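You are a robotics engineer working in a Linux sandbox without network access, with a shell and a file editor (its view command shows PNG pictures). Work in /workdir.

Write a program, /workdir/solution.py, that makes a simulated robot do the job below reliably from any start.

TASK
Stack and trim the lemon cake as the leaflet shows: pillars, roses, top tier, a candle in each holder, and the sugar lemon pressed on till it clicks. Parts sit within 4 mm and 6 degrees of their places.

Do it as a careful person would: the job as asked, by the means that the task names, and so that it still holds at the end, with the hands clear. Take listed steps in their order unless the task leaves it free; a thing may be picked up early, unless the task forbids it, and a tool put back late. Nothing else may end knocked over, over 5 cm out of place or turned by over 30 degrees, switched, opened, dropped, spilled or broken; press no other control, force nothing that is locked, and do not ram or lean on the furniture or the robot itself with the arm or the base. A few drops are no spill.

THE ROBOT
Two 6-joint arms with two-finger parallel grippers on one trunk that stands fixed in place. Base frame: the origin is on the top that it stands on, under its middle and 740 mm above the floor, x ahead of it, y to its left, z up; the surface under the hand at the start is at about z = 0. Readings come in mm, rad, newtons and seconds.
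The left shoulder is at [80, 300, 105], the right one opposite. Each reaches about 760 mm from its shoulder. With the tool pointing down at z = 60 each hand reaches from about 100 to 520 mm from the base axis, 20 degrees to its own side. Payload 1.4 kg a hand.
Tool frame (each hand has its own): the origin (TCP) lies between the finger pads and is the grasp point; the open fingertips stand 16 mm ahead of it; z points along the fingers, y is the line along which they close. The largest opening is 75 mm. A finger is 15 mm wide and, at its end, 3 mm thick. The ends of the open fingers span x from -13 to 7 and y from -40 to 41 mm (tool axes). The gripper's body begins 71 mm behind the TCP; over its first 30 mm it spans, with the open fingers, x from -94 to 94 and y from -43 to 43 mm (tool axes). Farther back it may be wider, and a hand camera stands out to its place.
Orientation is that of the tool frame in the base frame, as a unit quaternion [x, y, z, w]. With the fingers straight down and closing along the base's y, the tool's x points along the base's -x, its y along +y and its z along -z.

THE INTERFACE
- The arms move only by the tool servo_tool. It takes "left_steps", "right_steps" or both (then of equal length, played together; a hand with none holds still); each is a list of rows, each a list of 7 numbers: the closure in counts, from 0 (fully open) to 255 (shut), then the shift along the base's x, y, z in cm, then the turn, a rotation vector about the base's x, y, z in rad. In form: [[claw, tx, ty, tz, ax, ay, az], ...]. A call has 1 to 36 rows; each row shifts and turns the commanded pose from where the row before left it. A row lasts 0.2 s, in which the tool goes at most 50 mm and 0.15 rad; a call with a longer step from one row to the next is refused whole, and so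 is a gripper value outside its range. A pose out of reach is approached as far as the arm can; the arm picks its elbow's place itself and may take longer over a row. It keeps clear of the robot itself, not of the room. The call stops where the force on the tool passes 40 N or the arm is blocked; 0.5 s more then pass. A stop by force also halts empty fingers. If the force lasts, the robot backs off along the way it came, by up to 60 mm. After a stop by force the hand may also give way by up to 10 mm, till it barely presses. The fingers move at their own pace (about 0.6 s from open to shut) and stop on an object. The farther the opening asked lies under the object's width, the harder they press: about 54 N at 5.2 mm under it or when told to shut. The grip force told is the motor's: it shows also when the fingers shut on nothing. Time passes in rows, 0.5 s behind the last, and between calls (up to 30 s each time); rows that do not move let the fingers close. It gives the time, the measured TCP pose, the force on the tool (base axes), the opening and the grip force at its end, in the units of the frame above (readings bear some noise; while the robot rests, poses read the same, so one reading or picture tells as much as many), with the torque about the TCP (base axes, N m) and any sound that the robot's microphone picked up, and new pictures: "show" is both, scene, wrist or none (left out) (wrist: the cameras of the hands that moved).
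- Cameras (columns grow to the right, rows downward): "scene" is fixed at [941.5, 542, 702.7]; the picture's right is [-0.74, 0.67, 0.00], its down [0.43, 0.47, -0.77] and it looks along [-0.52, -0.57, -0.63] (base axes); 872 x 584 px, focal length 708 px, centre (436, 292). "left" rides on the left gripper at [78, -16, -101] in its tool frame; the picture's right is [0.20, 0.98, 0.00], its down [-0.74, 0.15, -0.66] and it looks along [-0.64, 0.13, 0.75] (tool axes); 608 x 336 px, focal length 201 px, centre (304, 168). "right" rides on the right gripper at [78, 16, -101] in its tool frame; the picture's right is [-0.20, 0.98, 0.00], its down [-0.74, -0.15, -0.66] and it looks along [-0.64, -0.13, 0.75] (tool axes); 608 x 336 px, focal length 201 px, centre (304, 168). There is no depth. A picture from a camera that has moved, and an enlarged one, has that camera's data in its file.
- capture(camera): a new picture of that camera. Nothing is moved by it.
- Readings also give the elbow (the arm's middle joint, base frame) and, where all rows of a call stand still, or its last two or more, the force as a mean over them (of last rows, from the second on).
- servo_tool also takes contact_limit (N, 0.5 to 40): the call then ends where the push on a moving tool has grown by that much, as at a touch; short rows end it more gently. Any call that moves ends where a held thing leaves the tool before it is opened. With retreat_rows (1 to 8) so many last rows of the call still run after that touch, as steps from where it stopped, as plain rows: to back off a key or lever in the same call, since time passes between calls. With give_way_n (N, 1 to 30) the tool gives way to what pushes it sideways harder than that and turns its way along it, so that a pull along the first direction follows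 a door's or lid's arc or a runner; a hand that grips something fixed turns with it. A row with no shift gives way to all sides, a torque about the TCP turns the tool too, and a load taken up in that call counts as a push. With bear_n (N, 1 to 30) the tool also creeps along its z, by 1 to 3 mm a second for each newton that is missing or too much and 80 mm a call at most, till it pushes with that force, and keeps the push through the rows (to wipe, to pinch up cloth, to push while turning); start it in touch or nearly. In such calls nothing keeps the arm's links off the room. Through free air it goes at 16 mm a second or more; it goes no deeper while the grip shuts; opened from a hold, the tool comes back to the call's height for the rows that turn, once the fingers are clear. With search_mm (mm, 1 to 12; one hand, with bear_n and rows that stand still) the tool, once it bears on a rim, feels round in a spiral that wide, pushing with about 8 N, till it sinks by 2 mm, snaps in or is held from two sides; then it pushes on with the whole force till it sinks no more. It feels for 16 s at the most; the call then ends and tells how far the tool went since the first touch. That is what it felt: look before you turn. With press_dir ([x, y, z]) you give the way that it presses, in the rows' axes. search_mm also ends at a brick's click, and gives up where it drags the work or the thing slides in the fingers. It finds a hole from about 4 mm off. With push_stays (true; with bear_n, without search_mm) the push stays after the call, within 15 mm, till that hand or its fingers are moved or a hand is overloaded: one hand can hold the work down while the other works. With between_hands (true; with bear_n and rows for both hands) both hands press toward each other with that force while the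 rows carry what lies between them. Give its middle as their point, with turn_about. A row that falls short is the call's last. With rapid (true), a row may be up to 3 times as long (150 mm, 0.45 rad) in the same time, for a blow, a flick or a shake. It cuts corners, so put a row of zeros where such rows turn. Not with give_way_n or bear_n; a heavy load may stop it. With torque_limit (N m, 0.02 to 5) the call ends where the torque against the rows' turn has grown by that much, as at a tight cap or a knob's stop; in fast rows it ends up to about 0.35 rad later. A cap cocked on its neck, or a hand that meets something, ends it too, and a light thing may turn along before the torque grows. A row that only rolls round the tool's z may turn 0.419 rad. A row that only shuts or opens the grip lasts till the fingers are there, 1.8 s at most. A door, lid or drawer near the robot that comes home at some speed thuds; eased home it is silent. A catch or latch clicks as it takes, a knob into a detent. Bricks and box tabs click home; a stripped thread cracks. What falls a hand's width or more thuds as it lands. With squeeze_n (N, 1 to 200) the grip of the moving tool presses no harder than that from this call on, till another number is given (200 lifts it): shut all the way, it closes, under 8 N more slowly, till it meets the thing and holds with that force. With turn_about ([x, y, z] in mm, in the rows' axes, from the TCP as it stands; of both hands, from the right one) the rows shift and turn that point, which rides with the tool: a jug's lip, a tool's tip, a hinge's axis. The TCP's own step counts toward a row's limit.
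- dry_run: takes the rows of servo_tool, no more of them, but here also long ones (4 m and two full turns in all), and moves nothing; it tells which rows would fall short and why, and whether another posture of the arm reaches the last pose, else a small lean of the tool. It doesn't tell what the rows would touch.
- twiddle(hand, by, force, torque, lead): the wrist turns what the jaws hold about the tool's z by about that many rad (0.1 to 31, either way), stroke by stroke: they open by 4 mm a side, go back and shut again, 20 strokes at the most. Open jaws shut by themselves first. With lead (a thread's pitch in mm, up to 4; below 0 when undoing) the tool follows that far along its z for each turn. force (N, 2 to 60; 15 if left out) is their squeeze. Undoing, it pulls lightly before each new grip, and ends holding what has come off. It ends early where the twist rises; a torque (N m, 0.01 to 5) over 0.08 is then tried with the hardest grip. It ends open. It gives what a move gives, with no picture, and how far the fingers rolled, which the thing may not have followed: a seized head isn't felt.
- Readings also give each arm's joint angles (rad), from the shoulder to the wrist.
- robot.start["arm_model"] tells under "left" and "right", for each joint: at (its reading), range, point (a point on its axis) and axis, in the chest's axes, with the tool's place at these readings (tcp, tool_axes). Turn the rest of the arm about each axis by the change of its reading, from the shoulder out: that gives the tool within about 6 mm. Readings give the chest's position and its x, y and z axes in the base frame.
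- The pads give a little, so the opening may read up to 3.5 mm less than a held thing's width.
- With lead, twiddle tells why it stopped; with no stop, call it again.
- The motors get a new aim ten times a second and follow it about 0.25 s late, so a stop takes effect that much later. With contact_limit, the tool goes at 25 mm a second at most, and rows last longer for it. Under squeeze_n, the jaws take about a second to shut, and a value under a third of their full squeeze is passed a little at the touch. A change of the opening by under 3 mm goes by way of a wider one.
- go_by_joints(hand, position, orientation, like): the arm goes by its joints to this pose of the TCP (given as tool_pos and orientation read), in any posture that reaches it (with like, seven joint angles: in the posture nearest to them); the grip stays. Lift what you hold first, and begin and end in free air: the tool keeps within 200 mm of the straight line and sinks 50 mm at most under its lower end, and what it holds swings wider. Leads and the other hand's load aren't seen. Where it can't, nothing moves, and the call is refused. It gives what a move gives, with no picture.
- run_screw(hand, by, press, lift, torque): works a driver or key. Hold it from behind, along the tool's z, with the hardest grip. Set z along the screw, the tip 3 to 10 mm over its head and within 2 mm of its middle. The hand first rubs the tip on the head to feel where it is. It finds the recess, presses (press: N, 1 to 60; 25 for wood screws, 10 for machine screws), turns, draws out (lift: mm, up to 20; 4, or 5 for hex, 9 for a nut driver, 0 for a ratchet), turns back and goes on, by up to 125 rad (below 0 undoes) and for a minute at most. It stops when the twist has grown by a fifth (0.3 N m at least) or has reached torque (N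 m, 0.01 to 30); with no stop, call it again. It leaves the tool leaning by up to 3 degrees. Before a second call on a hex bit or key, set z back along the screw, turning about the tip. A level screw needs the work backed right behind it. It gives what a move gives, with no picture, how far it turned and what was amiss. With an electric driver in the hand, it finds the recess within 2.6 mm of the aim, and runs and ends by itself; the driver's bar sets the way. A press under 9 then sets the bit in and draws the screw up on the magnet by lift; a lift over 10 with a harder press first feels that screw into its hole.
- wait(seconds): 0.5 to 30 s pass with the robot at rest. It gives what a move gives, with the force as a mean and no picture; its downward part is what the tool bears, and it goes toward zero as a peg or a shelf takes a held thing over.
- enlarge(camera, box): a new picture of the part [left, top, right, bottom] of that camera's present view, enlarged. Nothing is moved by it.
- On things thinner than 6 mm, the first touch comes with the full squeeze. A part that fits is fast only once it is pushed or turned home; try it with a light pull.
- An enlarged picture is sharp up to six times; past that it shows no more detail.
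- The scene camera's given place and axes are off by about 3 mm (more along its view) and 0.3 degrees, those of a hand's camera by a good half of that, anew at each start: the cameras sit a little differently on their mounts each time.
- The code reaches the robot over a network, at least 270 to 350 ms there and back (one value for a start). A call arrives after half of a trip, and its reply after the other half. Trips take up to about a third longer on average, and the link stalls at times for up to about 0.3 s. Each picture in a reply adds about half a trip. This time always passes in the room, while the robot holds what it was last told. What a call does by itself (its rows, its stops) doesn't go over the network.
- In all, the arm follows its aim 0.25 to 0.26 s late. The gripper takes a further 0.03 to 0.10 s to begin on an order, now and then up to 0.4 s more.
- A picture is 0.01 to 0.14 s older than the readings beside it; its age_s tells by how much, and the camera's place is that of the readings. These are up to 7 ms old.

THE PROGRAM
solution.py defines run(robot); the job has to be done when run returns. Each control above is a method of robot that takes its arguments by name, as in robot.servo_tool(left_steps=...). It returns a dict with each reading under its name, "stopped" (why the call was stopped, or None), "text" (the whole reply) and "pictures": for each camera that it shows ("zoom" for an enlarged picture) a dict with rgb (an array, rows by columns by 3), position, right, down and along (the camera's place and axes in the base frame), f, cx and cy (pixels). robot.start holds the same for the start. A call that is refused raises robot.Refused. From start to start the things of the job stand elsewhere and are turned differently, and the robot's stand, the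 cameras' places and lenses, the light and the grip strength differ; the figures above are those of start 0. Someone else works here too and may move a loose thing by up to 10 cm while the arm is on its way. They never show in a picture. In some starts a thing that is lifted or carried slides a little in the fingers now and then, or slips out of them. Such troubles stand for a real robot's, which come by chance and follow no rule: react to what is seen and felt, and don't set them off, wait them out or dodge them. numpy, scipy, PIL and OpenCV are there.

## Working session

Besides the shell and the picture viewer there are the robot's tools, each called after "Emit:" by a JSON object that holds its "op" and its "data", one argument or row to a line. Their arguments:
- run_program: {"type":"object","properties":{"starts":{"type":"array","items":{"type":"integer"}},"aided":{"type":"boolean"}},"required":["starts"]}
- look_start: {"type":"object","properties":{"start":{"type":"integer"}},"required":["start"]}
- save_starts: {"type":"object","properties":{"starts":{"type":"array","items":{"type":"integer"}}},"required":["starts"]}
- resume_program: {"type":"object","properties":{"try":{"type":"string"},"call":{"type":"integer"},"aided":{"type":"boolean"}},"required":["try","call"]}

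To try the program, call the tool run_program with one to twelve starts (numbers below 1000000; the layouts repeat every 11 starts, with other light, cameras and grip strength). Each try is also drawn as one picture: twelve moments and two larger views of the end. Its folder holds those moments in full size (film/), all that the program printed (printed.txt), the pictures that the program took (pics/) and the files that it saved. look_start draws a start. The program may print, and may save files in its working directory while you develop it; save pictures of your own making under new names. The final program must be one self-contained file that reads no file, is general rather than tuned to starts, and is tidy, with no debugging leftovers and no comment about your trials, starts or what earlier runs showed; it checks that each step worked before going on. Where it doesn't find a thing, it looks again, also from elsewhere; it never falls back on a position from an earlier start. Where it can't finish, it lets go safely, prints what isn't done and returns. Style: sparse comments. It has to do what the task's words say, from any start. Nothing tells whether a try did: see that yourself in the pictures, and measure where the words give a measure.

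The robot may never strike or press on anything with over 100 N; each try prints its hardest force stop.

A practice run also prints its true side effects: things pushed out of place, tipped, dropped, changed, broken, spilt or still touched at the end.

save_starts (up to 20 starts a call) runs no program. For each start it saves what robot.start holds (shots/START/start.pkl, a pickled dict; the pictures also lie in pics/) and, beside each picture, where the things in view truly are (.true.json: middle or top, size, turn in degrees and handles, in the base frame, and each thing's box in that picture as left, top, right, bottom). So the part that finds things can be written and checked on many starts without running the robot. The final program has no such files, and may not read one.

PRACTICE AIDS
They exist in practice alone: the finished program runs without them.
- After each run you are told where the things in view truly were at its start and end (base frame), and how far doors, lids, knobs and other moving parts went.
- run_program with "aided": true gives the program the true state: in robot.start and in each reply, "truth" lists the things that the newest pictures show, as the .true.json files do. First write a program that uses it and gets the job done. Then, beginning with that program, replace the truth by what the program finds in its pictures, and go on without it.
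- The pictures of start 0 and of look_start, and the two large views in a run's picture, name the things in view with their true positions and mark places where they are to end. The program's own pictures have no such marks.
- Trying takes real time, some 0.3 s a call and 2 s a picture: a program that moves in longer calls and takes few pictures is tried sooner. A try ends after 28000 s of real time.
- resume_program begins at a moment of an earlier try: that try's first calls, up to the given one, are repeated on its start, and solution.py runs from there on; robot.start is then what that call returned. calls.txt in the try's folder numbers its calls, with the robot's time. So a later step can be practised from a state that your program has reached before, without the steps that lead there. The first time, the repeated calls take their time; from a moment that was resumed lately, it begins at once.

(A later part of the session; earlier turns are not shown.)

```bash
cd /workdir && wc -l src/*.py && cat src/d_plan.py
```

```text
  222 src/a_geom.py
  395 src/b_world.py
   85 src/c_survey.py
  257 src/d_plan.py
  100 src/e_arm.py
  150 src/f_sight.py
  306 src/g_job.py
 1515 total


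# ---------------------------------------------------------------- planning

class Kind:
    """How a kind of part is handled: grasped `height` above its seat, `depth` ahead of the TCP."""

    def __init__(self, width, height, depth, tip, squeeze):
        self.width, self.height, self.depth, self.tip, self.squeeze = width, height, depth, tip, squeeze

    def grip(self, pitch):
        """The part in the tool frame."""
        axes = aimed(0 * pitch, pitch)
        return inverse(frame(self.height * UP - self.depth * axes[..., 2], axes))


KINDS = {'pillar': Kind(21, 42, 4, -30, 30), 'rose': Kind(23.5, 12, 8, -18, 25), 'holder': Kind(16.5, 11.5, 9, -18, 25),
         'candle': Kind(8, 48, 6, 0, 25), 'tier': Kind(14, TIER_TOP + 17, 6, -TIER_PEG, 200),
         'lemon': Kind(28, 19, 4, 0, 40)}
PITCHES = np.radians(np.arange(-50, 81, 5))
HEADINGS = np.radians(np.arange(0, 360, 5))
PICK_GAP, DROP_GAP = 9, 6
UPPER_ARM_HALF = (12, 26), (11, 25)
LEAFLET_RIM = np.vstack([grid([210], np.arange(148.5, 0, -12), [0]), grid(np.arange(198, 0, -12), [148.5], [0])])


def box_gap(beyond):
    """The distance from a box, from how far a point lies beyond it along each axis."""
    return norm(np.maximum(beyond, 0)) + np.minimum(beyond.max(-1), 0)


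def hand_points(hand, width, fine=True):
    """Points on the fingers, and on the gripper's body and camera, in the tool frame."""
    fingers = []
    for z in np.r_[np.arange(16, -30, -4 if fine else -15), np.arange(-30, -67, -7 if fine else -18)]:
        back, thick = np.interp(z, [-60, -40, 16], [-92, -56, -6]), np.interp(z, [-56, -10, 16], [23, 7.5, 3])
        xs = np.linspace(back, 7, int((7 - back) / ((5 if z > -30 else 12) if fine else 25)) + 2)
        ys = np.linspace(0, thick, int(thick / 6) + 2) + width / 2
        fingers += [grid(xs, np.outer([-1, 1], ys[[0, -1]]).ravel(), [z]), grid([7], np.outer([-1, 1], ys[1:-1]).ravel(), [z])]
    cube = apply(camera_mount(hand), grid((-13, 0, 13), (-13, 0, 13), (-26, -13, 1)))
    body = [grid((-94, -45, 8), np.linspace(-45, 45, 11 if fine else 5), (-68, -88)), cube if fine else cube[::2],
            np.linspace([-15, 0, -104], cube.mean(0) + [0, 0, 6], 14 if fine else 6), ring(38, 8, -135) - [44, 0, 0]]
    return np.vstack([f.reshape(-1, 3) for f in fingers]), np.vstack(body)


def hand_hull(hand, width):
    points = np.vstack(hand_points(hand, width, False))
    return np.vstack([points[ConvexHull(points).vertices], points[::5]])


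def part_points(kind):
    drums = [p.drum for p in SHAPES[kind] if hasattr(p, 'drum')]
    return np.vstack([ring(r, 16 if r > 30 else 4, z) for r, low, high in drums for z in (low, high)])


class Planner:
    """Chooses grasps and ways that keep the arms clear of everything on the table."""

    def __init__(self, world):
        self.world = world
        self.failures = []
        self.berth = {hand: 0 for hand in HANDS}

    def obstacles(self, without=None):
        """Upright drums (x, y, radius, top, broad) and boards, leaving out what the fingers are to grasp."""
        world, drums = self.world, []
        for thing, pieces in world.things():
            x, y, z = world.pose(thing)[:3, 3]
            sizes = [p.drum for p in pieces if hasattr(p, 'drum') and (thing is not without or p.drum[0] > 30)]
            drums += [(x, y, r, z + top, r > 30) for r, _, top in sizes
                      if not any(R >= r and T >= top and (R, T) != (r, top) for R, _, T in sizes)]
        boards = [(inverse(world.pose(name)), box) for name, box in BOARDS.items()]
        beyond = BOARDS['block'][0, 0] - 60
        boards.append((boards[1][0], np.array([[beyond - 300, -300, 0], [beyond, 300, 90]])))
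        return np.array(drums, np.float32), boards

    @staticmethod
    def room(points, obstacles, allowance=0.):
        """The least distance of each set of points from the things; `allowance` is added over broad tops."""
        drums, boards = obstacles
        points = np.float32(points)
        x, y, z = np.moveaxis(points, -1, 0).copy()
        least = z.min(-1)
        low, high = np.array([x.min(), y.min(), z.min()]) - 40, np.array([x.max(), y.max()]) + 40

        def gap(aside, above):
            return (np.hypot(np.maximum(aside, 0), np.maximum(above, 0)) + np.minimum(np.maximum(aside, above), 0)).min(-1)
        for cx, cy, radius, top, broad in drums:
            if top > low[2] and low[0] - radius < cx < high[0] + radius and low[1] - radius < cy < high[1] + radius:
                least = np.minimum(least, gap(np.hypot(x - cx, y - cy) - radius, z - top) + allowance * broad)
        for T, box in boards:
            if box[1, 2] > low[2]:
                u, v = (abs(T[k, 0] * x + T[k, 1] * y + T[k, 3] - box[:, k].mean()) - np.ptp(box[:, k]) / 2 for k in (0, 1))
                least = np.minimum(least, gap(np.maximum(u, v), z - box[1, 2]) + allowance)
        return least

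    def leaflet_room(self, hand, tools, points):
        """The least distance of the arm, and of some points, from the leaflet; below 0 where they cut into it."""
        world = self.world
        q = backward(world.base[hand], tools)
        elbow, wrist, centre, _ = links(q)
        sheet = inverse(planar(world.leaflet) @ LEAFLET_AXES @ frame([0, LEAFLET_SIZE[1] / 2, 0]))
        swung = sheet @ frame(world.base[hand], turn(2, q[..., 0]))
        upper = apply(inverse(swung @ frame(SHOULDER, turn(1, q[..., 1]))), LEAFLET_RIM * [np.sign(world.base[hand][1]), 1, 1])
        along = np.clip(upper[..., 2], 0, UPPER_ARM + 20)
        sides = [abs(upper[..., k]) - np.interp(along, (160, 200), half) for k, half in enumerate(UPPER_ARM_HALF)]
        least = (box_gap(np.stack([*sides, abs(upper[..., 2] - along)], -1)) - 14).min(-1)
        t = np.linspace(0, 1, 7)[:, None]
        bones = np.concatenate([elbow[..., None, :] + t * (wrist - elbow)[..., None, :], centre[..., None, :]], -2)
        half = np.array([*LEAFLET_SIZE, 0]) / 2
        least = np.minimum(least, (box_gap(abs(apply(swung, bones)) - half) - ([35] * 6 + [45] * 2)).min(-1))
        return np.minimum(least - self.berth[hand], box_gap(abs(apply(sheet, points) + 50 * UP) - half - 50 * UP).min(-1))

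    @staticmethod
    def leaflet_cost(room):
        return np.maximum(0, 14 - room) ** 2 / 25 + np.maximum(0, 5 - room) ** 2 / 3

    @staticmethod
    def joint_cost(q):
        margin = np.minimum(q - JOINT_LOW, JOINT_HIGH - q)
        return np.where(margin.min(-1) < .02, np.inf, (np.maximum(0, 1 - margin / .2) ** 2).sum(-1) * 4)

    def stations(self, hand, slot, grips, headings, width, obstacles):
        """The cost of working at a slot, for each grip and heading."""
        world = self.world
        tools = world.pose(slot) @ frame([0, 0, 0], turn(2, headings)) @ inverse(grips)[:, None]
        tools = raised(tools.reshape(-1, 1, 4, 4), np.array([0, .5, 1]) * (slot.depth + 6))
        q = world.joints(hand, tools)
        cost = self.joint_cost(q).max(1) + .3 * (q[:, 0, 4:] ** 2).sum(1)
        ok = np.isfinite(cost)
        if ok.any():
            fingers, body = (apply(tools[ok], p) for p in hand_points(hand, width))
            clear = np.minimum(self.room(fingers, obstacles, 7), self.room(body, obstacles) - 3).min(1)
            leaflet = self.leaflet_room(hand, tools[ok], apply(tools[ok], hand_hull(hand, width))).min(1)
            cost[ok] += np.where(clear < 0, np.inf, np.maximum(0, 9 - clear) ** 2 / 4)
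            cost[ok] += self.leaflet_cost(leaflet)
        return cost.reshape(len(grips), -1)

    def table(self, hand, slot, gap):
        kind = KINDS[slot.kind]
        cost = self.stations(hand, slot, kind.grip(PITCHES), HEADINGS, kind.width + gap, self.obstacles(slot))
        degrees = np.degrees(PITCHES)[:, None]
        for pitch in (failure[2] for failure in self.failures if failure[:2] == (hand, slot)):
            cost += 2 + 6 * np.exp(-((PITCHES[:, None] - pitch) / .15) ** 2)
        return cost + (np.maximum(0, degrees - 38) / 22) ** 2 + np.minimum(4, (np.maximum(0, 25 - degrees) / 12) ** 2)

    def leg(self, source, target, picks, drops):
        """The cheapest (cost, pitch, heading at the source) for one carry, from the tables of its two ends."""
        if source.kind == 'tier':
            drops = np.tile(drops.reshape(len(PITCHES), 4, -1).min(1), 4)
        else:
            drops = drops.min(1, keepdims=True)
        total = picks + drops
        i, j = np.unravel_index(total.argmin(), total.shape)
        return total[i, j], PITCHES[i], HEADINGS[j]

    def route(self, sources, target, spare):
        """The first carry (hand, source, slot, pitch, heading) of the best way to fill `target`.

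        Where no direct carry is good, the part is set down in a spare slot and grasped anew from there.
        """
        tables = {}

        def best(hand, source, slot):
            for key in ((hand, source, PICK_GAP), (hand, slot, DROP_GAP)):
                if key not in tables:
                    tables[key] = self.table(*key)
            cost, pitch, heading = self.leg(source, slot, tables[hand, source, PICK_GAP], tables[hand, slot, DROP_GAP])
            return cost, hand, source, slot, pitch, heading

        def cheapest(starts, slot):
            return min((best(hand, source, slot) for hand in HANDS for source in starts), key=lambda leg: leg[0])
        choice = cheapest(sources, target)
        for via in spare:
            if choice[0] > 7:
                first = cheapest(sources, via)
                cost = first[0] + cheapest([via], target)[0] + 5
                if cost < choice[0]:
                    choice = (cost,) + first[1:]
        note('ROUTE', target.kind, choice[1], choice[0], np.degrees(choice[4]), *choice[2:4])  # dev
        if not np.isfinite(choice[0]):
            raise Trouble(f'no way was found to bring the {target.kind} to its place')
        return choice[1:]

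    def drop(self, hand, slot):
        """The cost of setting the held part into a slot, and the best turn about its own axis for that."""
        headings = np.radians(np.arange(0, 360, 90 if slot.kind == 'tier' else 1))
        width = KINDS[slot.kind].width + DROP_GAP
        costs = self.stations(hand, slot, self.world.in_hand(hand)[None], headings, width, self.obstacles())[0]
        return costs.min(), headings[costs.argmin()]

    def refuge(self, hand, slots):
        """The slot in which the held part is most easily set down, to be grasped anew."""
        failed = [failure[1] for failure in self.failures if failure[0] == hand]
        return min(slots, key=lambda slot: self.drop(hand, slot)[0] + 15 * failed.count(slot))

    def clearance(self, hand, q, width, obstacles, fine=False):
        """Distances from the things and from the leaflet, for motor readings q, with what the hand holds."""
        world = self.world
        tools = world.tool(hand, q=q)
        fingers, body = hand_points(hand, width, fine)
        if hand in world.held:
            fingers = np.vstack([fingers, apply(world.in_hand(hand), part_points(world.held[hand][0]))])
        points = apply(tools, np.vstack([fingers, body]))
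        return self.room(points, obstacles), self.leaflet_room(hand, tools, apply(tools, hand_hull(hand, width)))

    def lookout(self, hand, low, width, obstacles):
        """Motor readings well clear above the tool frame `low`, with a free straight way down to it."""
        world = self.world
        ahead = low[:3, 1] @ turn(2, np.pi / 2)
        options = grid((25, 40, 55, 70, 85), (-15, 0, 20, 45), (-.2, 0, .2, .4))
        tilts = Rotation.from_rotvec(-options[:, 2:] * low[:3, 1]).as_matrix()
        q = world.joints(hand, frame(low[:3, 3] + options[:, :1] * UP - options[:, 1:2] * ahead, tilts @ low[:3, :3]))
        start = world.joints(hand, low)
        t = np.linspace(.1, 1, 8)
        clear, leaflet = self.clearance(hand, start + t[:, None] * (q - start)[:, None], width, obstacles, True)
        cost = (np.maximum(0, 6 + 6 * t - clear) ** 2).max(1) / 2 + np.maximum(0, 28 - clear[:, -1]) ** 2 / 60
        cost += self.leaflet_cost(leaflet.min(1)) + self.joint_cost(q) + abs(options) @ [.01, .015, 2]
        return q[cost.argmin()] if np.isfinite(cost.min()) else start

    def viewpoint(self, hand, point):
        """Motor readings, well clear of everything, at which a hand's camera has a point in view."""
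        world = self.world
        out = point - world.base[hand]
        options = grid(np.arange(-3, 4) * .25, np.arange(-2, 3) * .25, (-40, 0, 40, 80))
        heading, pitch = np.arctan2(out[1], out[0]) + options[:, 0], .35 + options[:, 1]
        axes, sight = aimed(heading, pitch), aimed(heading, pitch + .35)[..., 2]
        q = world.joints(hand, frame(point - (280 + options[:, 2:]) * sight - axes @ camera_mount(hand)[:3, 3], axes))
        clear, leaflet = self.clearance(hand, q, 40, self.obstacles())
        cost = self.joint_cost(q) + np.maximum(0, 50 - np.minimum(clear, leaflet)) / 5 + abs(options) @ [1, 2, .01]
        return q[cost.argmin()]

    def way(self, hand, goal, width):
        """Motor readings to pass through on the way to `goal`."""
        world, obstacles = self.world, self.obstacles()
        start = world.q[hand]
        t = np.linspace(0, 1, 28)
        blend = np.array([np.interp(t, [0, .3, .7, 1], row) for row in np.eye(4)]).T
        ends = self.clearance(hand, np.array([start, goal]), width, obstacles)
        wanted = [np.minimum(want, np.minimum(end[0] + 80 * t, end[1] + 80 * (1 - t)) - 1) for end, want in zip(ends, (25, 20))]
        mean = start + np.outer([.3, .7], goal - start)
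        spread, count = np.tile([.15, .25, .25, .3, .2, .2], (2, 1)), 1
        for _ in range(7):
            vias = np.clip(mean + spread * world.rng.normal(size=(count, 2, 6)), JOINT_LOW + .05, JOINT_HIGH - .05)
            vias[0] = mean
            corners = np.concatenate([np.tile(start, (count, 1, 1)), vias, np.tile(goal, (count, 1, 1))], 1)
            found = self.clearance(hand, blend @ corners, width, obstacles)
            lack = np.maximum(0, np.maximum(wanted[0] - found[0], wanted[1] - found[1]))
            order = np.argsort(lack.max(1) + lack.mean(1) + 6 * norm(np.diff(corners, axis=1) * [1, 1, 1, .6, .4, .3]).sum(1))
            if count == 1 and lack.max() < 3:
                break
            mean = vias[order[0]]
            if count > 1:
                spread = .3 * spread + .7 * np.sqrt(((vias[order[:8]] - mean) ** 2).mean(0))
            count = 60
        self.lack = lack[order[0]].max()  # dev
        return [*mean, goal]
```

```bash
cd /workdir && cat src/g_job.py
```

```text
# ---------------------------------------------------------------- the job

class Errand:
    """One carry: a hand takes the part in `source`, at a pitch and heading, and brings it to `target`."""

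    def __init__(self, hand, source, target, pitch, heading):
        self.hand, self.source, self.target, self.pitch, self.heading = hand, source, target, pitch, heading
        self.failures = 0


class Job:
    def __init__(self, robot):
        self.world = World(robot.start)
        self.planner, self.sight = Planner(self.world), Sight(robot, self.world)
        self.arms = {hand: Arm(robot, self.world, hand) for hand in HANDS}
        self.errand = self.bare_sag = None
        self.clear_at = {}

    def travel(self, hand, goal, opening=None):
        arm = self.arms[hand]
        if opening is not None:
            arm.opening = opening
        path = self.planner.way(hand, goal, max(self.world.width[hand], arm.opening))
        note('travel', hand, self.planner.lack)  # dev
        if not arm.move(path, FAST, .7):
            raise Trouble(f'the {hand} arm was stopped on its way')

    def park(self, *hands):
        for hand in hands:
            if norm(self.world.q[hand] - PARKED[hand]) > .1:
                self.travel(hand, PARKED[hand])

    def view(self, hand, point, opening=None):
        self.park(HANDS[hand == 'left'])
        self.travel(hand, self.planner.viewpoint(hand, point), opening)

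    def approach(self, hand, slot, low, opening=None):
        """Brings a hand to a lookout above the tool frame `low` and makes sure that all is as it was."""
        self.park(HANDS[hand == 'left'])
        width = self.world.width[hand] if opening is None else opening
        self.travel(hand, self.planner.lookout(hand, low, width, self.planner.obstacles(slot)), opening)
        if self.resurvey():
            raise Changed('something was moved')
        self.clear_at[hand] = low[2, 3]
        self.check(hand, slot, 60)

    def check(self, hand, slot, radius=45):
        """Looks at a slot from above it, and ends the step if its plan no longer holds."""
        if self.sight.look(hand, slot, radius):
            raise Changed(f'the {slot.kind} slid in the fingers')
        if self.arms[hand].leaning and self.planner.berth[hand] < 8:
            self.planner.berth[hand] += 4
            raise Trouble(f'the {hand} arm touches the leaflet')

    def withdraw(self, hand, speed=STEADY):
        """Rises straight out from among the parts, then on to a lookout."""
        world, arm = self.world, self.arms[hand]
        rise = self.clear_at.pop(hand) - world.tool(hand)[2, 3]
        if rise > 2:
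            top = raised(world.tool(hand), rise)
            arm.straight(top, speed, .7)
            if arm.miss(top)[2] < -3:
                arm.settle(top, 3, tries=3)
        goal = self.planner.lookout(hand, world.tool(hand), world.width[hand], self.planner.obstacles())
        arm.move([goal], STEADY, .7)

    def locate(self, key):
        """Finds a thing with the scene camera, then with the arms out of its way, then from the hands."""
        if self.sight.find('scene', key):
            return
        self.park(*HANDS)
        if self.sight.find('scene', key):
            return
        for hand in HANDS:
            self.view(hand, self.sight.extent(key).mean(0))
            if self.sight.find(hand, key):
                return
        raise Trouble(f'the {key} was not found')

    def survey(self):
        world, sight = self.world, self.sight
        picture = sight.capture('scene')
        middles = {'cake': (450, 0), 'tray': (480, 320), 'block': (420, -260)}
        for key, middle in middles.items():
            world.reset(key, (*middle, np.pi / 2), [30, 30, .3])
        for key in middles:
            sight.sweep('scene', picture, key, 260)
        sight.follow_leaflet(picture)
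        for key in (*middles, 'tier', 'lemon'):
            saved = world.save()
            if not sight.pin_down('scene', key):
                world.restore(saved)
                self.locate(key)

    def resurvey(self):
        """Finds again whatever has been moved; tells whether anything was."""
        moved = self.sight.moved()
        before = [self.world.pose(key) for key in moved]
        for key in moved:
            self.locate(key)
        return any(abs(inverse(T) @ self.world.pose(key) - np.eye(4)).max() > 2 for key, T in zip(moved, before))

    def get_bearings(self, hand):
        """Two looks from high up, which tell how the arm and its camera are off."""
        world, sight = self.world, self.sight
        for key in ('tray' if hand == 'left' else 'block', 'cake'):
            for _ in range(3):
                self.view(hand, sight.extent(key).mean(0), 40)
                self.resurvey()
                saved = world.save()
                fingers = apply(world.tool(hand), grid([7], (-30, 30), (16, -15)))
                picture = sight.zoom(hand, np.vstack([sight.extent(key), fingers]), 2)
                share = world.share(world.observe(hand, picture), key)
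                note('bearings', hand, key, share)  # dev
                if share[0] > .6:
                    break
                world.restore(saved)
            else:
                raise Trouble(f'the {hand} camera does not see the {key}')

    def pick(self, hand, slot, pitch, heading):
        world, arm, kind = self.world, self.arms[hand], KINDS[slot.kind]

        def grasp(height=0.):
            return raised(world.pose(slot) @ planar([0, 0, heading]) @ inverse(kind.grip(pitch)), height)
        self.approach(hand, slot, grasp(slot.depth + 6), kind.width + PICK_GAP)
        arm.move([world.joints(hand, grasp(slot.depth + 6))], STEADY, .5)
        self.check(hand, slot)
        arm.settle(grasp(slot.depth + 6), 1.5)
        arm.straight(grasp(1), STEADY, .5)
        if arm.settle(grasp(), .9, tries=3) > 4:
            raise Trouble(f'the fingers did not get down to the {slot.kind}')
        note('at grasp', arm.miss(grasp()))  # dev
        arm.grip(0, squeeze_n=kind.squeeze)
        if abs(world.width[hand] - kind.width + 1.5) > 3:
            raise Trouble(f'the grasp missed the {slot.kind}')
        if slot.kind in world.at:
            world.loosen(slot.kind, [1, 1, .005])
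        self.sight.look(hand, slot)
        grip = inverse(world.tool(hand)) @ world.pose(slot)
        note('grasped', world.width[hand], (grip @ [0, 0, kind.height, 1])[:3], grip[1, 2])  # dev
        grip = nudge(np.r_[0, 0, 0, np.cross(grip[:3, 2], [0, -1, 0]) * grip[1, 2]]) @ grip
        grip[1, 3] = 0
        world.take(hand, slot.kind, grip, [.6, .6, .6, .015, .015, .02 if slot.kind == 'tier' else .001])
        slot.filled = False
        self.bare_sag = arm.sag.copy()
        self.clear_at[hand] = world.tool(hand)[2, 3] + slot.depth + 6
        self.withdraw(hand, SLOW)

    def place(self, hand, slot):
        world, arm, kind = self.world, self.arms[hand], KINDS[slot.kind]
        cost, heading = self.planner.drop(hand, slot)
        note('place', cost)  # dev
        if not np.isfinite(cost):
            raise Trouble(f'there is no room to set the {slot.kind} down')
        aside = np.zeros(3)

        def seat(height=0.):
            return frame(aside + height * UP) @ world.pose(slot) @ planar([0, 0, heading]) @ inverse(world.in_hand(hand))
        self.approach(hand, slot, seat(slot.depth + 6))
        arm.move([world.joints(hand, seat(slot.depth + 9))], STEADY, .5)
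        self.check(hand, slot)
        if slot.kind in world.at:
            self.sight.look_across(hand, slot, .5)
        for ahead in (0, 0, 1.5, -1.5):
            aside[:] = ahead * np.cross(world.tool(hand)[:3, 1], UP)
            self.line_up(hand, slot, seat)
            if self.insert(hand, slot, seat):
                break
            arm.straight(seat(slot.depth + 6), SLOW, 0)
            world.loosen_grip(hand, .7)
            self.sight.look(hand, slot)
            self.sight.look_across(hand, slot)
        else:
            raise Trouble(f'the {slot.kind} does not go in')
        arm.grip(kind.width + DROP_GAP)
        del world.held[hand]
        slot.filled = True
        if slot.kind in world.at:
            world.reset(slot.kind, 0, [.6, .6, .015])
        self.clear_at[hand] = world.tool(hand)[2, 3] + slot.depth / 2 + 10
        self.withdraw(hand)

    def tip(self, hand):
        """The lower end of a held part, in the tool frame."""
        return (self.world.in_hand(hand) @ [0, 0, KINDS[self.world.held[hand][0]].tip, 1])[:3]

    def line_up(self, hand, slot, seat):
        arm = self.arms[hand]
        for _ in range(4):
            arm.settle(seat(slot.depth + 3.5), .5, self.tip(hand), 3)
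            self.check(hand, slot)
            miss = arm.miss(seat(slot.depth + 3.5), self.tip(hand))
            note('hover', miss)  # dev
            if norm(miss[:2]) < .8 and abs(miss[2]) < 2:
                break

    def insert(self, hand, slot, seat):
        """Lowers a lined-up part gently; tells whether it went home."""
        arm = self.arms[hand]

        def short(height):
            return arm.miss(seat(height), self.tip(hand))[2]
        entered = slot.depth - 6
        arm.straight(seat(entered), SLOW, 0)
        if short(entered) > 2:
            arm.straight(seat(entered - 2), SLOW, 0)
        note('entered', arm.miss(seat(entered), self.tip(hand)), arm.reply[hand + '_ft_force'])  # dev
        if short(entered) > 3:
            self.sight.look(hand, slot)
            if short(entered) > 2.5:
                return False
        if slot.kind == 'tier':
            arm.sag = self.bare_sag.copy()
        snaps, arm.clicked = slot in self.world.goal['lemon'], False
        for push in range(0, 28 if snaps else 7, 3):
            clicked = arm.clicked
            arm.straight(seat(-push), SLOW, 0)
            note('seated', push, arm.miss(seat(), self.tip(hand)), arm.reply[hand + '_ft_force'])  # dev
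            if clicked if snaps else short(0) < 1.5:
                break
        if snaps:
            arm.straight(seat(), SLOW, 0)
        self.sight.look(hand, slot)
        note('home', short(0))  # dev
        return arm.clicked if snaps else short(0) < 3

    def carry(self, goal, later):
        """Brings a part to `goal`, or, on the way there, to one of the places that are filled `later`."""
        world = self.world
        if not world.held:
            waiting = [slot for slot in later if slot.filled]
            sources = waiting or [slot for slot in world.stock[goal.kind] if slot.filled]
            self.errand = None
            self.errand = Errand(*self.planner.route(sources, goal, [] if waiting else later))
            self.pick(self.errand.hand, self.errand.source, self.errand.pitch, self.errand.heading)
        errand = self.errand
        if errand.failures > 1:
            free = [slot for slot in world.stock[goal.kind] + later + [goal] if not slot.filled]
            errand.target = self.planner.refuge(errand.hand, free)
        self.place(errand.hand, errand.target)

    def recover(self, trouble):
        """Gets the hands clear after a step has failed, and looks over the table."""
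        world, errand = self.world, self.errand
        if errand and not isinstance(trouble, Changed):
            errand.failures += 1
            slot = errand.target if world.held else errand.source
            self.planner.failures.append((errand.hand, slot, errand.pitch))
        for hand, arm in self.arms.items():
            if hand not in world.held and arm.opening == 0:
                arm.grip(min(75, world.width[hand] + PICK_GAP))
            if hand in self.clear_at:
                self.withdraw(hand, SLOW)
        if not isinstance(trouble, Changed):
            self.park(*HANDS)
            self.resurvey()
        if world.lost is not None:  # dev
            note('LOST', world.lost[:3, 3])  # dev
            self.sight.zoom('scene', world.lost[:3, 3] * [1, 1, 0] + ring(150, 8, 30), 6)  # dev
            world.lost = None  # dev

    def fill(self, kind):
        """Fills all places of one kind, the ones that are hardest to get at first."""
        world = self.world
        side = world.base['right' if world.stock[kind][0].carrier == 'block' else 'left']
        goals = [slot for slot in world.goal[kind] if all(below.filled for below in slot.rests_on)]
        goals.sort(key=lambda slot: -norm(world.pose(slot)[:2, 3] - side[:2] * [1, .4]))
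        for index, goal in enumerate(goals):
            trouble = None
            for _ in range(10):
                if goal.filled or not (world.held or any(slot.filled for slot in world.stock[kind] + goals[index + 1:])):
                    break
                try:
                    if trouble:
                        self.recover(trouble)
                    trouble = None
                    self.carry(goal, goals[index + 1:])
                except Trouble as error:
                    note('TROUBLE', error)  # dev
                    trouble = error
            if trouble:
                self.recover(trouble)
            if world.held:
                raise Trouble(f'the {kind} could not be set down')
        self.park(*HANDS)
        self.sight.astray([slot for slot in world.slots() if slot.filled and world.belongs(slot, 'cake')])

    def run(self):
        for hand, arm in self.arms.items():
            up = np.maximum(self.world.q[hand] - [0, .25, 0, 0, 0, 0], JOINT_LOW + .1)
            arm.move([up, PARKED[hand]], FAST, .7)
        self.survey()
        for hand in HANDS:
            self.get_bearings(hand)
        for kind in self.world.goal:
            self.fill(kind)


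def run(robot):
    try:
        Job(robot).run()
    except Trouble as trouble:
        print('Not finished:', trouble)
```

```bash
cd /workdir && cat src/a_geom.py src/e_arm.py
```

```text
"""Stacks and trims the lemon cake: pillars, roses, top tier, holders with candles, sugar lemon.

Outlines in the pictures keep one estimate of where the things and the hands truly are. Every part is
carried along a planned, collision-free way, lined up over its place by sight and checked afterwards.
Lengths are in mm, angles in rad.
"""
import itertools
import re

import cv2
import numpy as np
from scipy.spatial import ConvexHull
from scipy.spatial.transform import Rotation

HANDS = ('left', 'right')
UP = np.array([0., 0., 1.])


class Trouble(Exception):
    """A step that did not work."""


class Changed(Trouble):
    """A thing has moved and was found again, so the step has to be planned anew."""


# ---------------------------------------------------------------- geometry

def norm(v):
    return np.linalg.norm(v, axis=-1)


def turn(axis, angle):
    c, s = np.cos(angle), np.sin(angle)
    i, j = (axis + 1) % 3, (axis + 2) % 3
    R = np.zeros(np.shape(angle) + (3, 3))
    R[..., axis, axis], R[..., i, i], R[..., j, j], R[..., j, i], R[..., i, j] = 1, c, c, s, -s
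    return R


def frame(p, R=np.eye(3)):
    T = np.zeros(np.broadcast_shapes(np.shape(p)[:-1], R.shape[:-2]) + (4, 4))
    T[..., :3, :3], T[..., :3, 3], T[..., 3, 3] = R, p, 1
    return T


def inverse(T):
    R = np.swapaxes(T[..., :3, :3], -1, -2)
    return frame(-(R @ T[..., :3, 3:])[..., 0], R)


def nudge(x):
    """The frame of a shift and a rotation vector."""
    return frame(x[..., :3], Rotation.from_rotvec(x[..., 3:]).as_matrix())


def planar(x):
    """The frame of a place and a turn on the table."""
    return frame(np.asarray(x, float) * [1, 1, 0], turn(2, np.asarray(x)[..., 2]))


def apply(T, points):
    return points @ np.swapaxes(T[..., :3, :3], -1, -2) + T[..., None, :3, 3]


def rotvec(R):
    return Rotation.from_matrix(R).as_rotvec()


def raised(T, height):
    return frame(np.multiply.outer(height, UP)) @ T


def ring(radius, count, z, first=0.):
    a = first + 2 * np.pi * np.arange(count) / count
    return np.c_[radius * np.cos(a), radius * np.sin(a), np.full(count, float(z))]


def grid(xs, ys, zs):
    return np.array(list(itertools.product(xs, ys, zs)), float)


def aimed(heading, pitch):
    """Tool axes that close level, with the fingers `pitch` off straight down toward `heading`."""
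    return turn(2, heading) @ turn(1, np.pi - pitch)


# ---------------------------------------------------------------- the arms

UPPER_ARM, FOREARM, ELBOW_BEND = 264., 252.24, 0.2402
SHOULDER, TCP = np.array([20., 0., 105.]), np.array([44., 0., 166.3])
JOINT_LOW = np.array([-2.5, -0.15, 0.5, -1.536, -1.536, -2.059])
JOINT_HIGH = np.array([2.5, 2.059, 3.054, 1.536, 1.536, 2.059])


def links(q):
    """Elbow, wrist and wrist centre in the arm's own plane, and the tool's axes there."""
    def along(length, angle):
        return length * np.stack([np.sin(angle), 0 * angle, np.cos(angle)], -1)
    lean = q[..., 1] + q[..., 2] + q[..., 3]
    elbow = SHOULDER + along(UPPER_ARM, q[..., 1])
    wrist = elbow + along(FOREARM, q[..., 1] + q[..., 2] - ELBOW_BEND)
    return elbow, wrist, wrist + along(74, lean), turn(1, lean) @ turn(0, -q[..., 4]) @ turn(2, q[..., 5])


def forward(base, q):
    _, _, centre, R = links(q)
    return frame(base, turn(2, q[..., 0])) @ frame(centre + R @ TCP, R)


def backward(base, T):
    """Joint angles for a tool frame; a pose out of reach gives a straight arm."""
    centre = T[..., :3, 3] - T[..., :3, :3] @ TCP - base
    swing = np.arctan2(centre[..., 1], centre[..., 0])
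    R = turn(2, -swing) @ T[..., :3, :3]
    lean = np.pi - np.arctan2(R[..., 0, 2], -R[..., 2, 2])
    side = np.arcsin(np.clip(R[..., 1, 2], -1, 1))
    out = norm(centre[..., :2]) - 74 * np.sin(lean) - SHOULDER[0]
    up = centre[..., 2] - 74 * np.cos(lean) - SHOULDER[2]
    bend = np.arccos(np.clip((out ** 2 + up ** 2 - UPPER_ARM ** 2 - FOREARM ** 2) / (2 * UPPER_ARM * FOREARM), -1, 1))
    lift = np.arctan2(out, up) - np.arctan2(FOREARM * np.sin(bend), UPPER_ARM + FOREARM * np.cos(bend))
    rest = turn(0, side) @ turn(1, -lean) @ R
    elbow = bend + ELBOW_BEND
    return np.stack([swing, lift, elbow, lean - lift - elbow, side, np.arctan2(rest[..., 1, 0], rest[..., 0, 0])], -1)


def weight_arms(q):
    """How hard its own weight turns the shoulder, elbow and two wrist joints."""
    elbow, wrist, centre, R = links(q)
    e, w, hand = elbow[..., 0], wrist[..., 0], centre[..., 0] + 25 * R[..., 0, 2]
    side = -60 * np.sin(q[..., 4]) * np.cos(q[..., 1] + q[..., 2] + q[..., 3])
    return np.stack([1.2 * hand + 1.15 * e + w / 2 - 57, 1.2 * hand - 1.7 * e + w / 2, 1.2 * (hand - w), side], -1) / 1000


def camera_mount(hand):
    s = 1 if hand == 'left' else -1
    axes = np.array([[.203 * s, .9792, 0], [-.7387, .1528 * s, -.6565], [-.6428, .1336 * s, .7543]]).T
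    return frame([77.3, -16.2 * s, -100.1], Rotation.from_matrix(axes).as_matrix())


# ---------------------------------------------------------------- the things

class Piece:
    """A convex bit of a thing. `slop` tells how far its real outline may lie off this one."""

    def __init__(self, colour, slop, points, solid=None):
        self.colour, self.slop, self.points = colour, slop, points
        self.size = np.ptp(points[:, 0]) / 2
        self.faces = None if solid is None else np.unique(ConvexHull(solid).equations.round(5), axis=0)


def lathe(colour, slop, *profile):
    """A piece turned about z from (radius, height) pairs."""
    radii, heights = np.array(profile, float).T
    count = 96 if radii.max() > 30 else 32
    piece = Piece(colour, slop, np.vstack([ring(r, count, z) for r, z in profile]),
                  np.vstack([ring(r, count // 3, z) for r, z in profile]))
    piece.drum = (radii.max(), heights.min(), heights.max())
    return piece


def holes(radius, places):
    return [Piece('dark', .1, p + ring(radius, 24, .05)) for p in places]


def board(low, high):
    rim = grid(np.linspace(low[0], high[0], 21), np.linspace(low[1], high[1], 21), (low[2], high[2]))
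    return Piece('wood', .4, rim, grid(*zip(low, high)))


PILLAR_HOLES, ROSE_HOLES = ring(40, 4, 66, np.pi / 4), ring(70, 6, 66)
PILLAR_STOCK = grid((-27.5, 27.5), (-30, 30), [37])
ROSE_STOCK = grid((-70, 0, 70), (-25, 25), [25])
HOLDER_STOCK = grid((-82.5, -27.5, 27.5, 82.5), [78], [25])
CANDLE_STOCK = grid((-82.5, -27.5, 27.5, 82.5), [128], [6])
TIER_TOP, TIER_PEG, PILLAR_HEIGHT, CUP_FLOOR, POST_TOP = 45., 8., 55., 1.7, 26.
HOLDER_HOLES = ring(34, 4, TIER_TOP)
TIER_STOCK, LEMON_STOCK = np.array([-132.5, -40, 37 + TIER_PEG]), np.array([3., -100.3, 37.])
BOARDS = {'tray': np.array([[-119.5, -52, 0], [119.5, 155, 25]]), 'block': np.array([[-200., -145, 0], [58, 63, 37]])}

SHAPES = {
    'cake': [lathe('yellow', .6, (88, 5), (88, 61), (87.3, 63.5), (85.5, 65.3), (83, 66)),
             lathe(None, 1, (105, 0), (105, 3), (90, 11)), *holes(5.3, PILLAR_HOLES), *holes(2.95, ROSE_HOLES)],
    'tray': [board(*BOARDS['tray']), *holes(2.95, ROSE_STOCK), *holes(2.95, HOLDER_STOCK),
             *holes(4.5, CANDLE_STOCK + 19 * UP)],
    'block': [board(*BOARDS['block']), *holes(5.3, PILLAR_STOCK)],
    'pillar': [lathe('white', .2, (1.6, -30), (4.7, -22.5), (4.95, 2)),
               lathe('white', .15, (10.45, 0), (10.45, 4), (8.3, 7)),
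               lathe('white', .25, (7.95, 5), (7.95, 47)),
               lathe('white', .15, (8, 45.5), (10.55, 50), (10.55, PILLAR_HEIGHT))],
    'rose': [lathe('white', .15, (.6, -17.8), (2.5, -13.7), (2.5, 1)),
             lathe('green', 1.2, (5.8, 0), (10.2, 1.6), (9.5, 2.6)),
             lathe('pink', .6, (8.3, 3), (11.4, 6.7), (11.7, 10.7)),
             lathe('pink', .6, (8.7, 9), (8.5, 14.5)),
             lathe('pink', .5, (4.8, 13), (4.3, 18))],
    'holder': [lathe('teal', .15, (.6, -17.8), (2.45, -13.6), (2.45, 1)),
               lathe('teal', .2, (6.9, 0), (8.25, 1.5), (8.25, 13))],
    'candle': [lathe('blue', .25, (2, 0), (3.4, 1.1), (3.9, 3), (3.9, 5), (1, 9)),
               lathe('blue', .25, (1, 1), (3.9, 5), (3.9, 58), (1, 62)),
               lathe('blue', .4, (1, 54), (3.9, 58), (3.9, 60), (1.8, 64)), lathe(None, 1, (.6, 63), (.6, 70))],
    'tier': [lathe('white', .3, (57.8, 0), (57.8, 3)), lathe(None, 1, (53, 3), (53, 7), (50, 10)),
             lathe('yellow', .6, (49, 3), (49, 40), (48.3, 42.5), (46.5, 44.3), (44, TIER_TOP)),
             lathe('white', .15, (6.95, 43), (6.95, TIER_TOP + POST_TOP)),
             lathe('white', .2, (4.1, 69), (4.1, 80.5), (2.9, 82.7)), *holes(2.95, HOLDER_HOLES)],
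    'lemon': [lathe('yellow', .25, (6.3, 0), (8.6, 2), (11.2, 5), (13.4, 10.5), (14, 15), (13.8, 20), (12.3, 24.5),
                    (10.5, 28), (1.9, 37.5))],
}


def finger_pieces(width):
    rows = [(16, -6, 7, 3), (-8, -27, 7, 7.2), (-10, -29, 7, 7.5), (-40, -56, 7, 17.5)]
    corners = [np.vstack([grid((x0, x1), (s * width / 2, s * (width / 2 + thick)), [z]) for z, x0, x1, thick in pair])
               for s in (-1, 1) for pair in (rows[::2], rows[1::2])]
    return [Piece('dark', .4, points, points) for points in corners]


class Slot:
    """A place on a carrier (cake, tier, tray or block) into which one kind of part sinks by `depth`."""

    def __init__(self, kind, carrier, place, depth):
        self.kind, self.carrier, self.local, self.depth = kind, carrier, frame(place), depth
        self.filled, self.rests_on = carrier in BOARDS, []


# ---------------------------------------------------------------- moving

PLAY = np.array([2.4, 5.2, 4.8, 4.4, 4.2, 2.8]) / 1000
AIM_LOW, AIM_HIGH = JOINT_LOW - [0, 1, .1, -.012, -.008, -.008], JOINT_HIGH - [0, 0, 0, .012, .008, .008]
PARKED = {'left': np.array([.75, .05, 1.45, 1.2, 0, 0]), 'right': np.array([-.75, .05, 1.45, 1.2, 0, 0])}
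FAST, STEADY, SLOW = 32., 12., 5.


class Arm:
    """Moves one arm by its joints, allowing for their sag and for the play that friction gives them."""

    def __init__(self, robot, world, hand):
        self.robot, self.world, self.hand = robot, world, hand
        self.aim = forward(world.base[hand], world.q[hand])
        self.sag = np.zeros(6)
        self.opening = world.width[hand]
        self.clicked = self.leaning = self.adrift = False
        self.reply = robot.start

    def send(self, rows, **options):
        world, hand = self.world, self.hand
        claw = float(np.clip(255 * (1 - self.opening / 75), 0, 255))
        steps = [[claw, *map(float, row)] for row in rows]
        reply = self.reply = self.robot.servo_tool(**{hand + '_steps': steps}, **options)
        world.read(reply)
        self.clicked |= bool(re.search('heard:.*(snap|click)', reply['text']))
        self.leaning = 'leant on' in reply['text']
        done = not reply['stopped'] and 'out of reach' not in reply['text']
        self.adrift |= not done
        if hand in world.held and self.opening == 0 and world.width[hand] < .6 * KINDS[world.held[hand][0]].width:
            world.lost = world.pose(('held', hand))
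            raise Trouble(f'the {world.held.pop(hand)[0]} slipped out of the fingers')
        return done

    def command(self, q):
        """The tool frame to ask for so that the motors come to read q."""
        return forward(self.world.base[self.hand], np.clip(q + self.sag, AIM_LOW, AIM_HIGH))

    def anchor(self):
        """Sets the commanded pose to where the arm stands, as a call that was cut short leaves it unknown."""
        self.aim = self.command(self.world.q[self.hand])
        try:
            self.world.read(self.robot.go_by_joints(
                hand=self.hand, position=self.aim[:3, 3].tolist(), like=list(map(float, self.reply[self.hand + '_joint angles'])),
                orientation=Rotation.from_matrix(self.aim[:3, :3]).as_quat().tolist()))
            self.adrift = False
        except self.robot.Refused:
            note('REPLY anchor refused')  # dev
            self.sag = np.zeros(6)
            self.aim = self.command(self.world.q[self.hand])

    def grip(self, opening, **options):
        self.opening = opening
        self.send([np.zeros(6)], **options)

    def move(self, path, speed, learn=1.):
        """Goes through motor readings at `speed` mm a row; `learn` is how much of the miss counts as sag."""
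        if self.adrift:
            self.anchor()
        corners = np.array([self.world.q[self.hand], *path])
        dense = np.vstack([corners[:1]] + [np.linspace(a, b, 13)[1:] for a, b in zip(corners, corners[1:])])
        T = forward(self.world.base[self.hand], dense)
        turns = norm(rotvec(T[1:, :3, :3] @ np.swapaxes(T[:-1, :3, :3], 1, 2)))
        length = np.r_[0, np.cumsum(np.maximum(norm(np.diff(T[:, :3, 3], axis=0)), 300 * turns) + 1e-6)]
        count = int(length[-1] / speed) + 1
        pace = np.ones(count) if count < 3 else np.r_[.4, np.ones(count - 1), .6, .25]
        marks = np.cumsum(pace) / pace.sum() * length[-1]
        rows, before, side = [], corners[0], 0
        for q in np.array([np.interp(marks, length, column) for column in dense.T]).T:
            side, before = np.clip(side + (q - before) / .005, -1, 1), q
            aim = self.command(q + PLAY * side)
            row = np.r_[(aim - self.aim)[:3, 3] / 10, rotvec(aim[:3, :3] @ self.aim[:3, :3].T)]
            parts = int(max(norm(row[:3]) / 4.9, norm(row[3:]) / .145)) + 1
            rows, self.aim = rows + [row / parts] * parts, aim
        if not all(self.send(rows[k:k + 36]) for k in range(0, len(rows), 36)):
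            return False
        self.sag = np.clip(self.sag + learn * (corners[-1] - self.world.q[self.hand]), -.1, .1)
        return True

    def miss(self, T, point=np.zeros(3)):
        """How far a point of the tool stands from where it would with the tool at T."""
        return (apply(self.world.tool(self.hand), point[None]) - apply(T, point[None]))[0]

    def settle(self, T, within, point=np.zeros(3), tries=4, speed=STEADY):
        for _ in range(tries):
            if norm(self.miss(T, point) * [1, 1, .7]) < within:
                break
            if not self.move([self.world.joints(self.hand, T)], speed, .4):
                break
        return norm(self.miss(T, point))

    def straight(self, T, speed, learn):
        """Goes to T along a straight line."""
        now = self.world.tool(self.hand)
        t = np.linspace(0, 1, 5)[1:, None]
        turns = Rotation.from_rotvec(t * rotvec(T[:3, :3] @ now[:3, :3].T)).as_matrix()
        line = frame(now[:3, 3] + t * (T - now)[:3, 3], turns @ now[:3, :3])
        return self.move(self.world.joints(self.hand, line), speed, learn)
```

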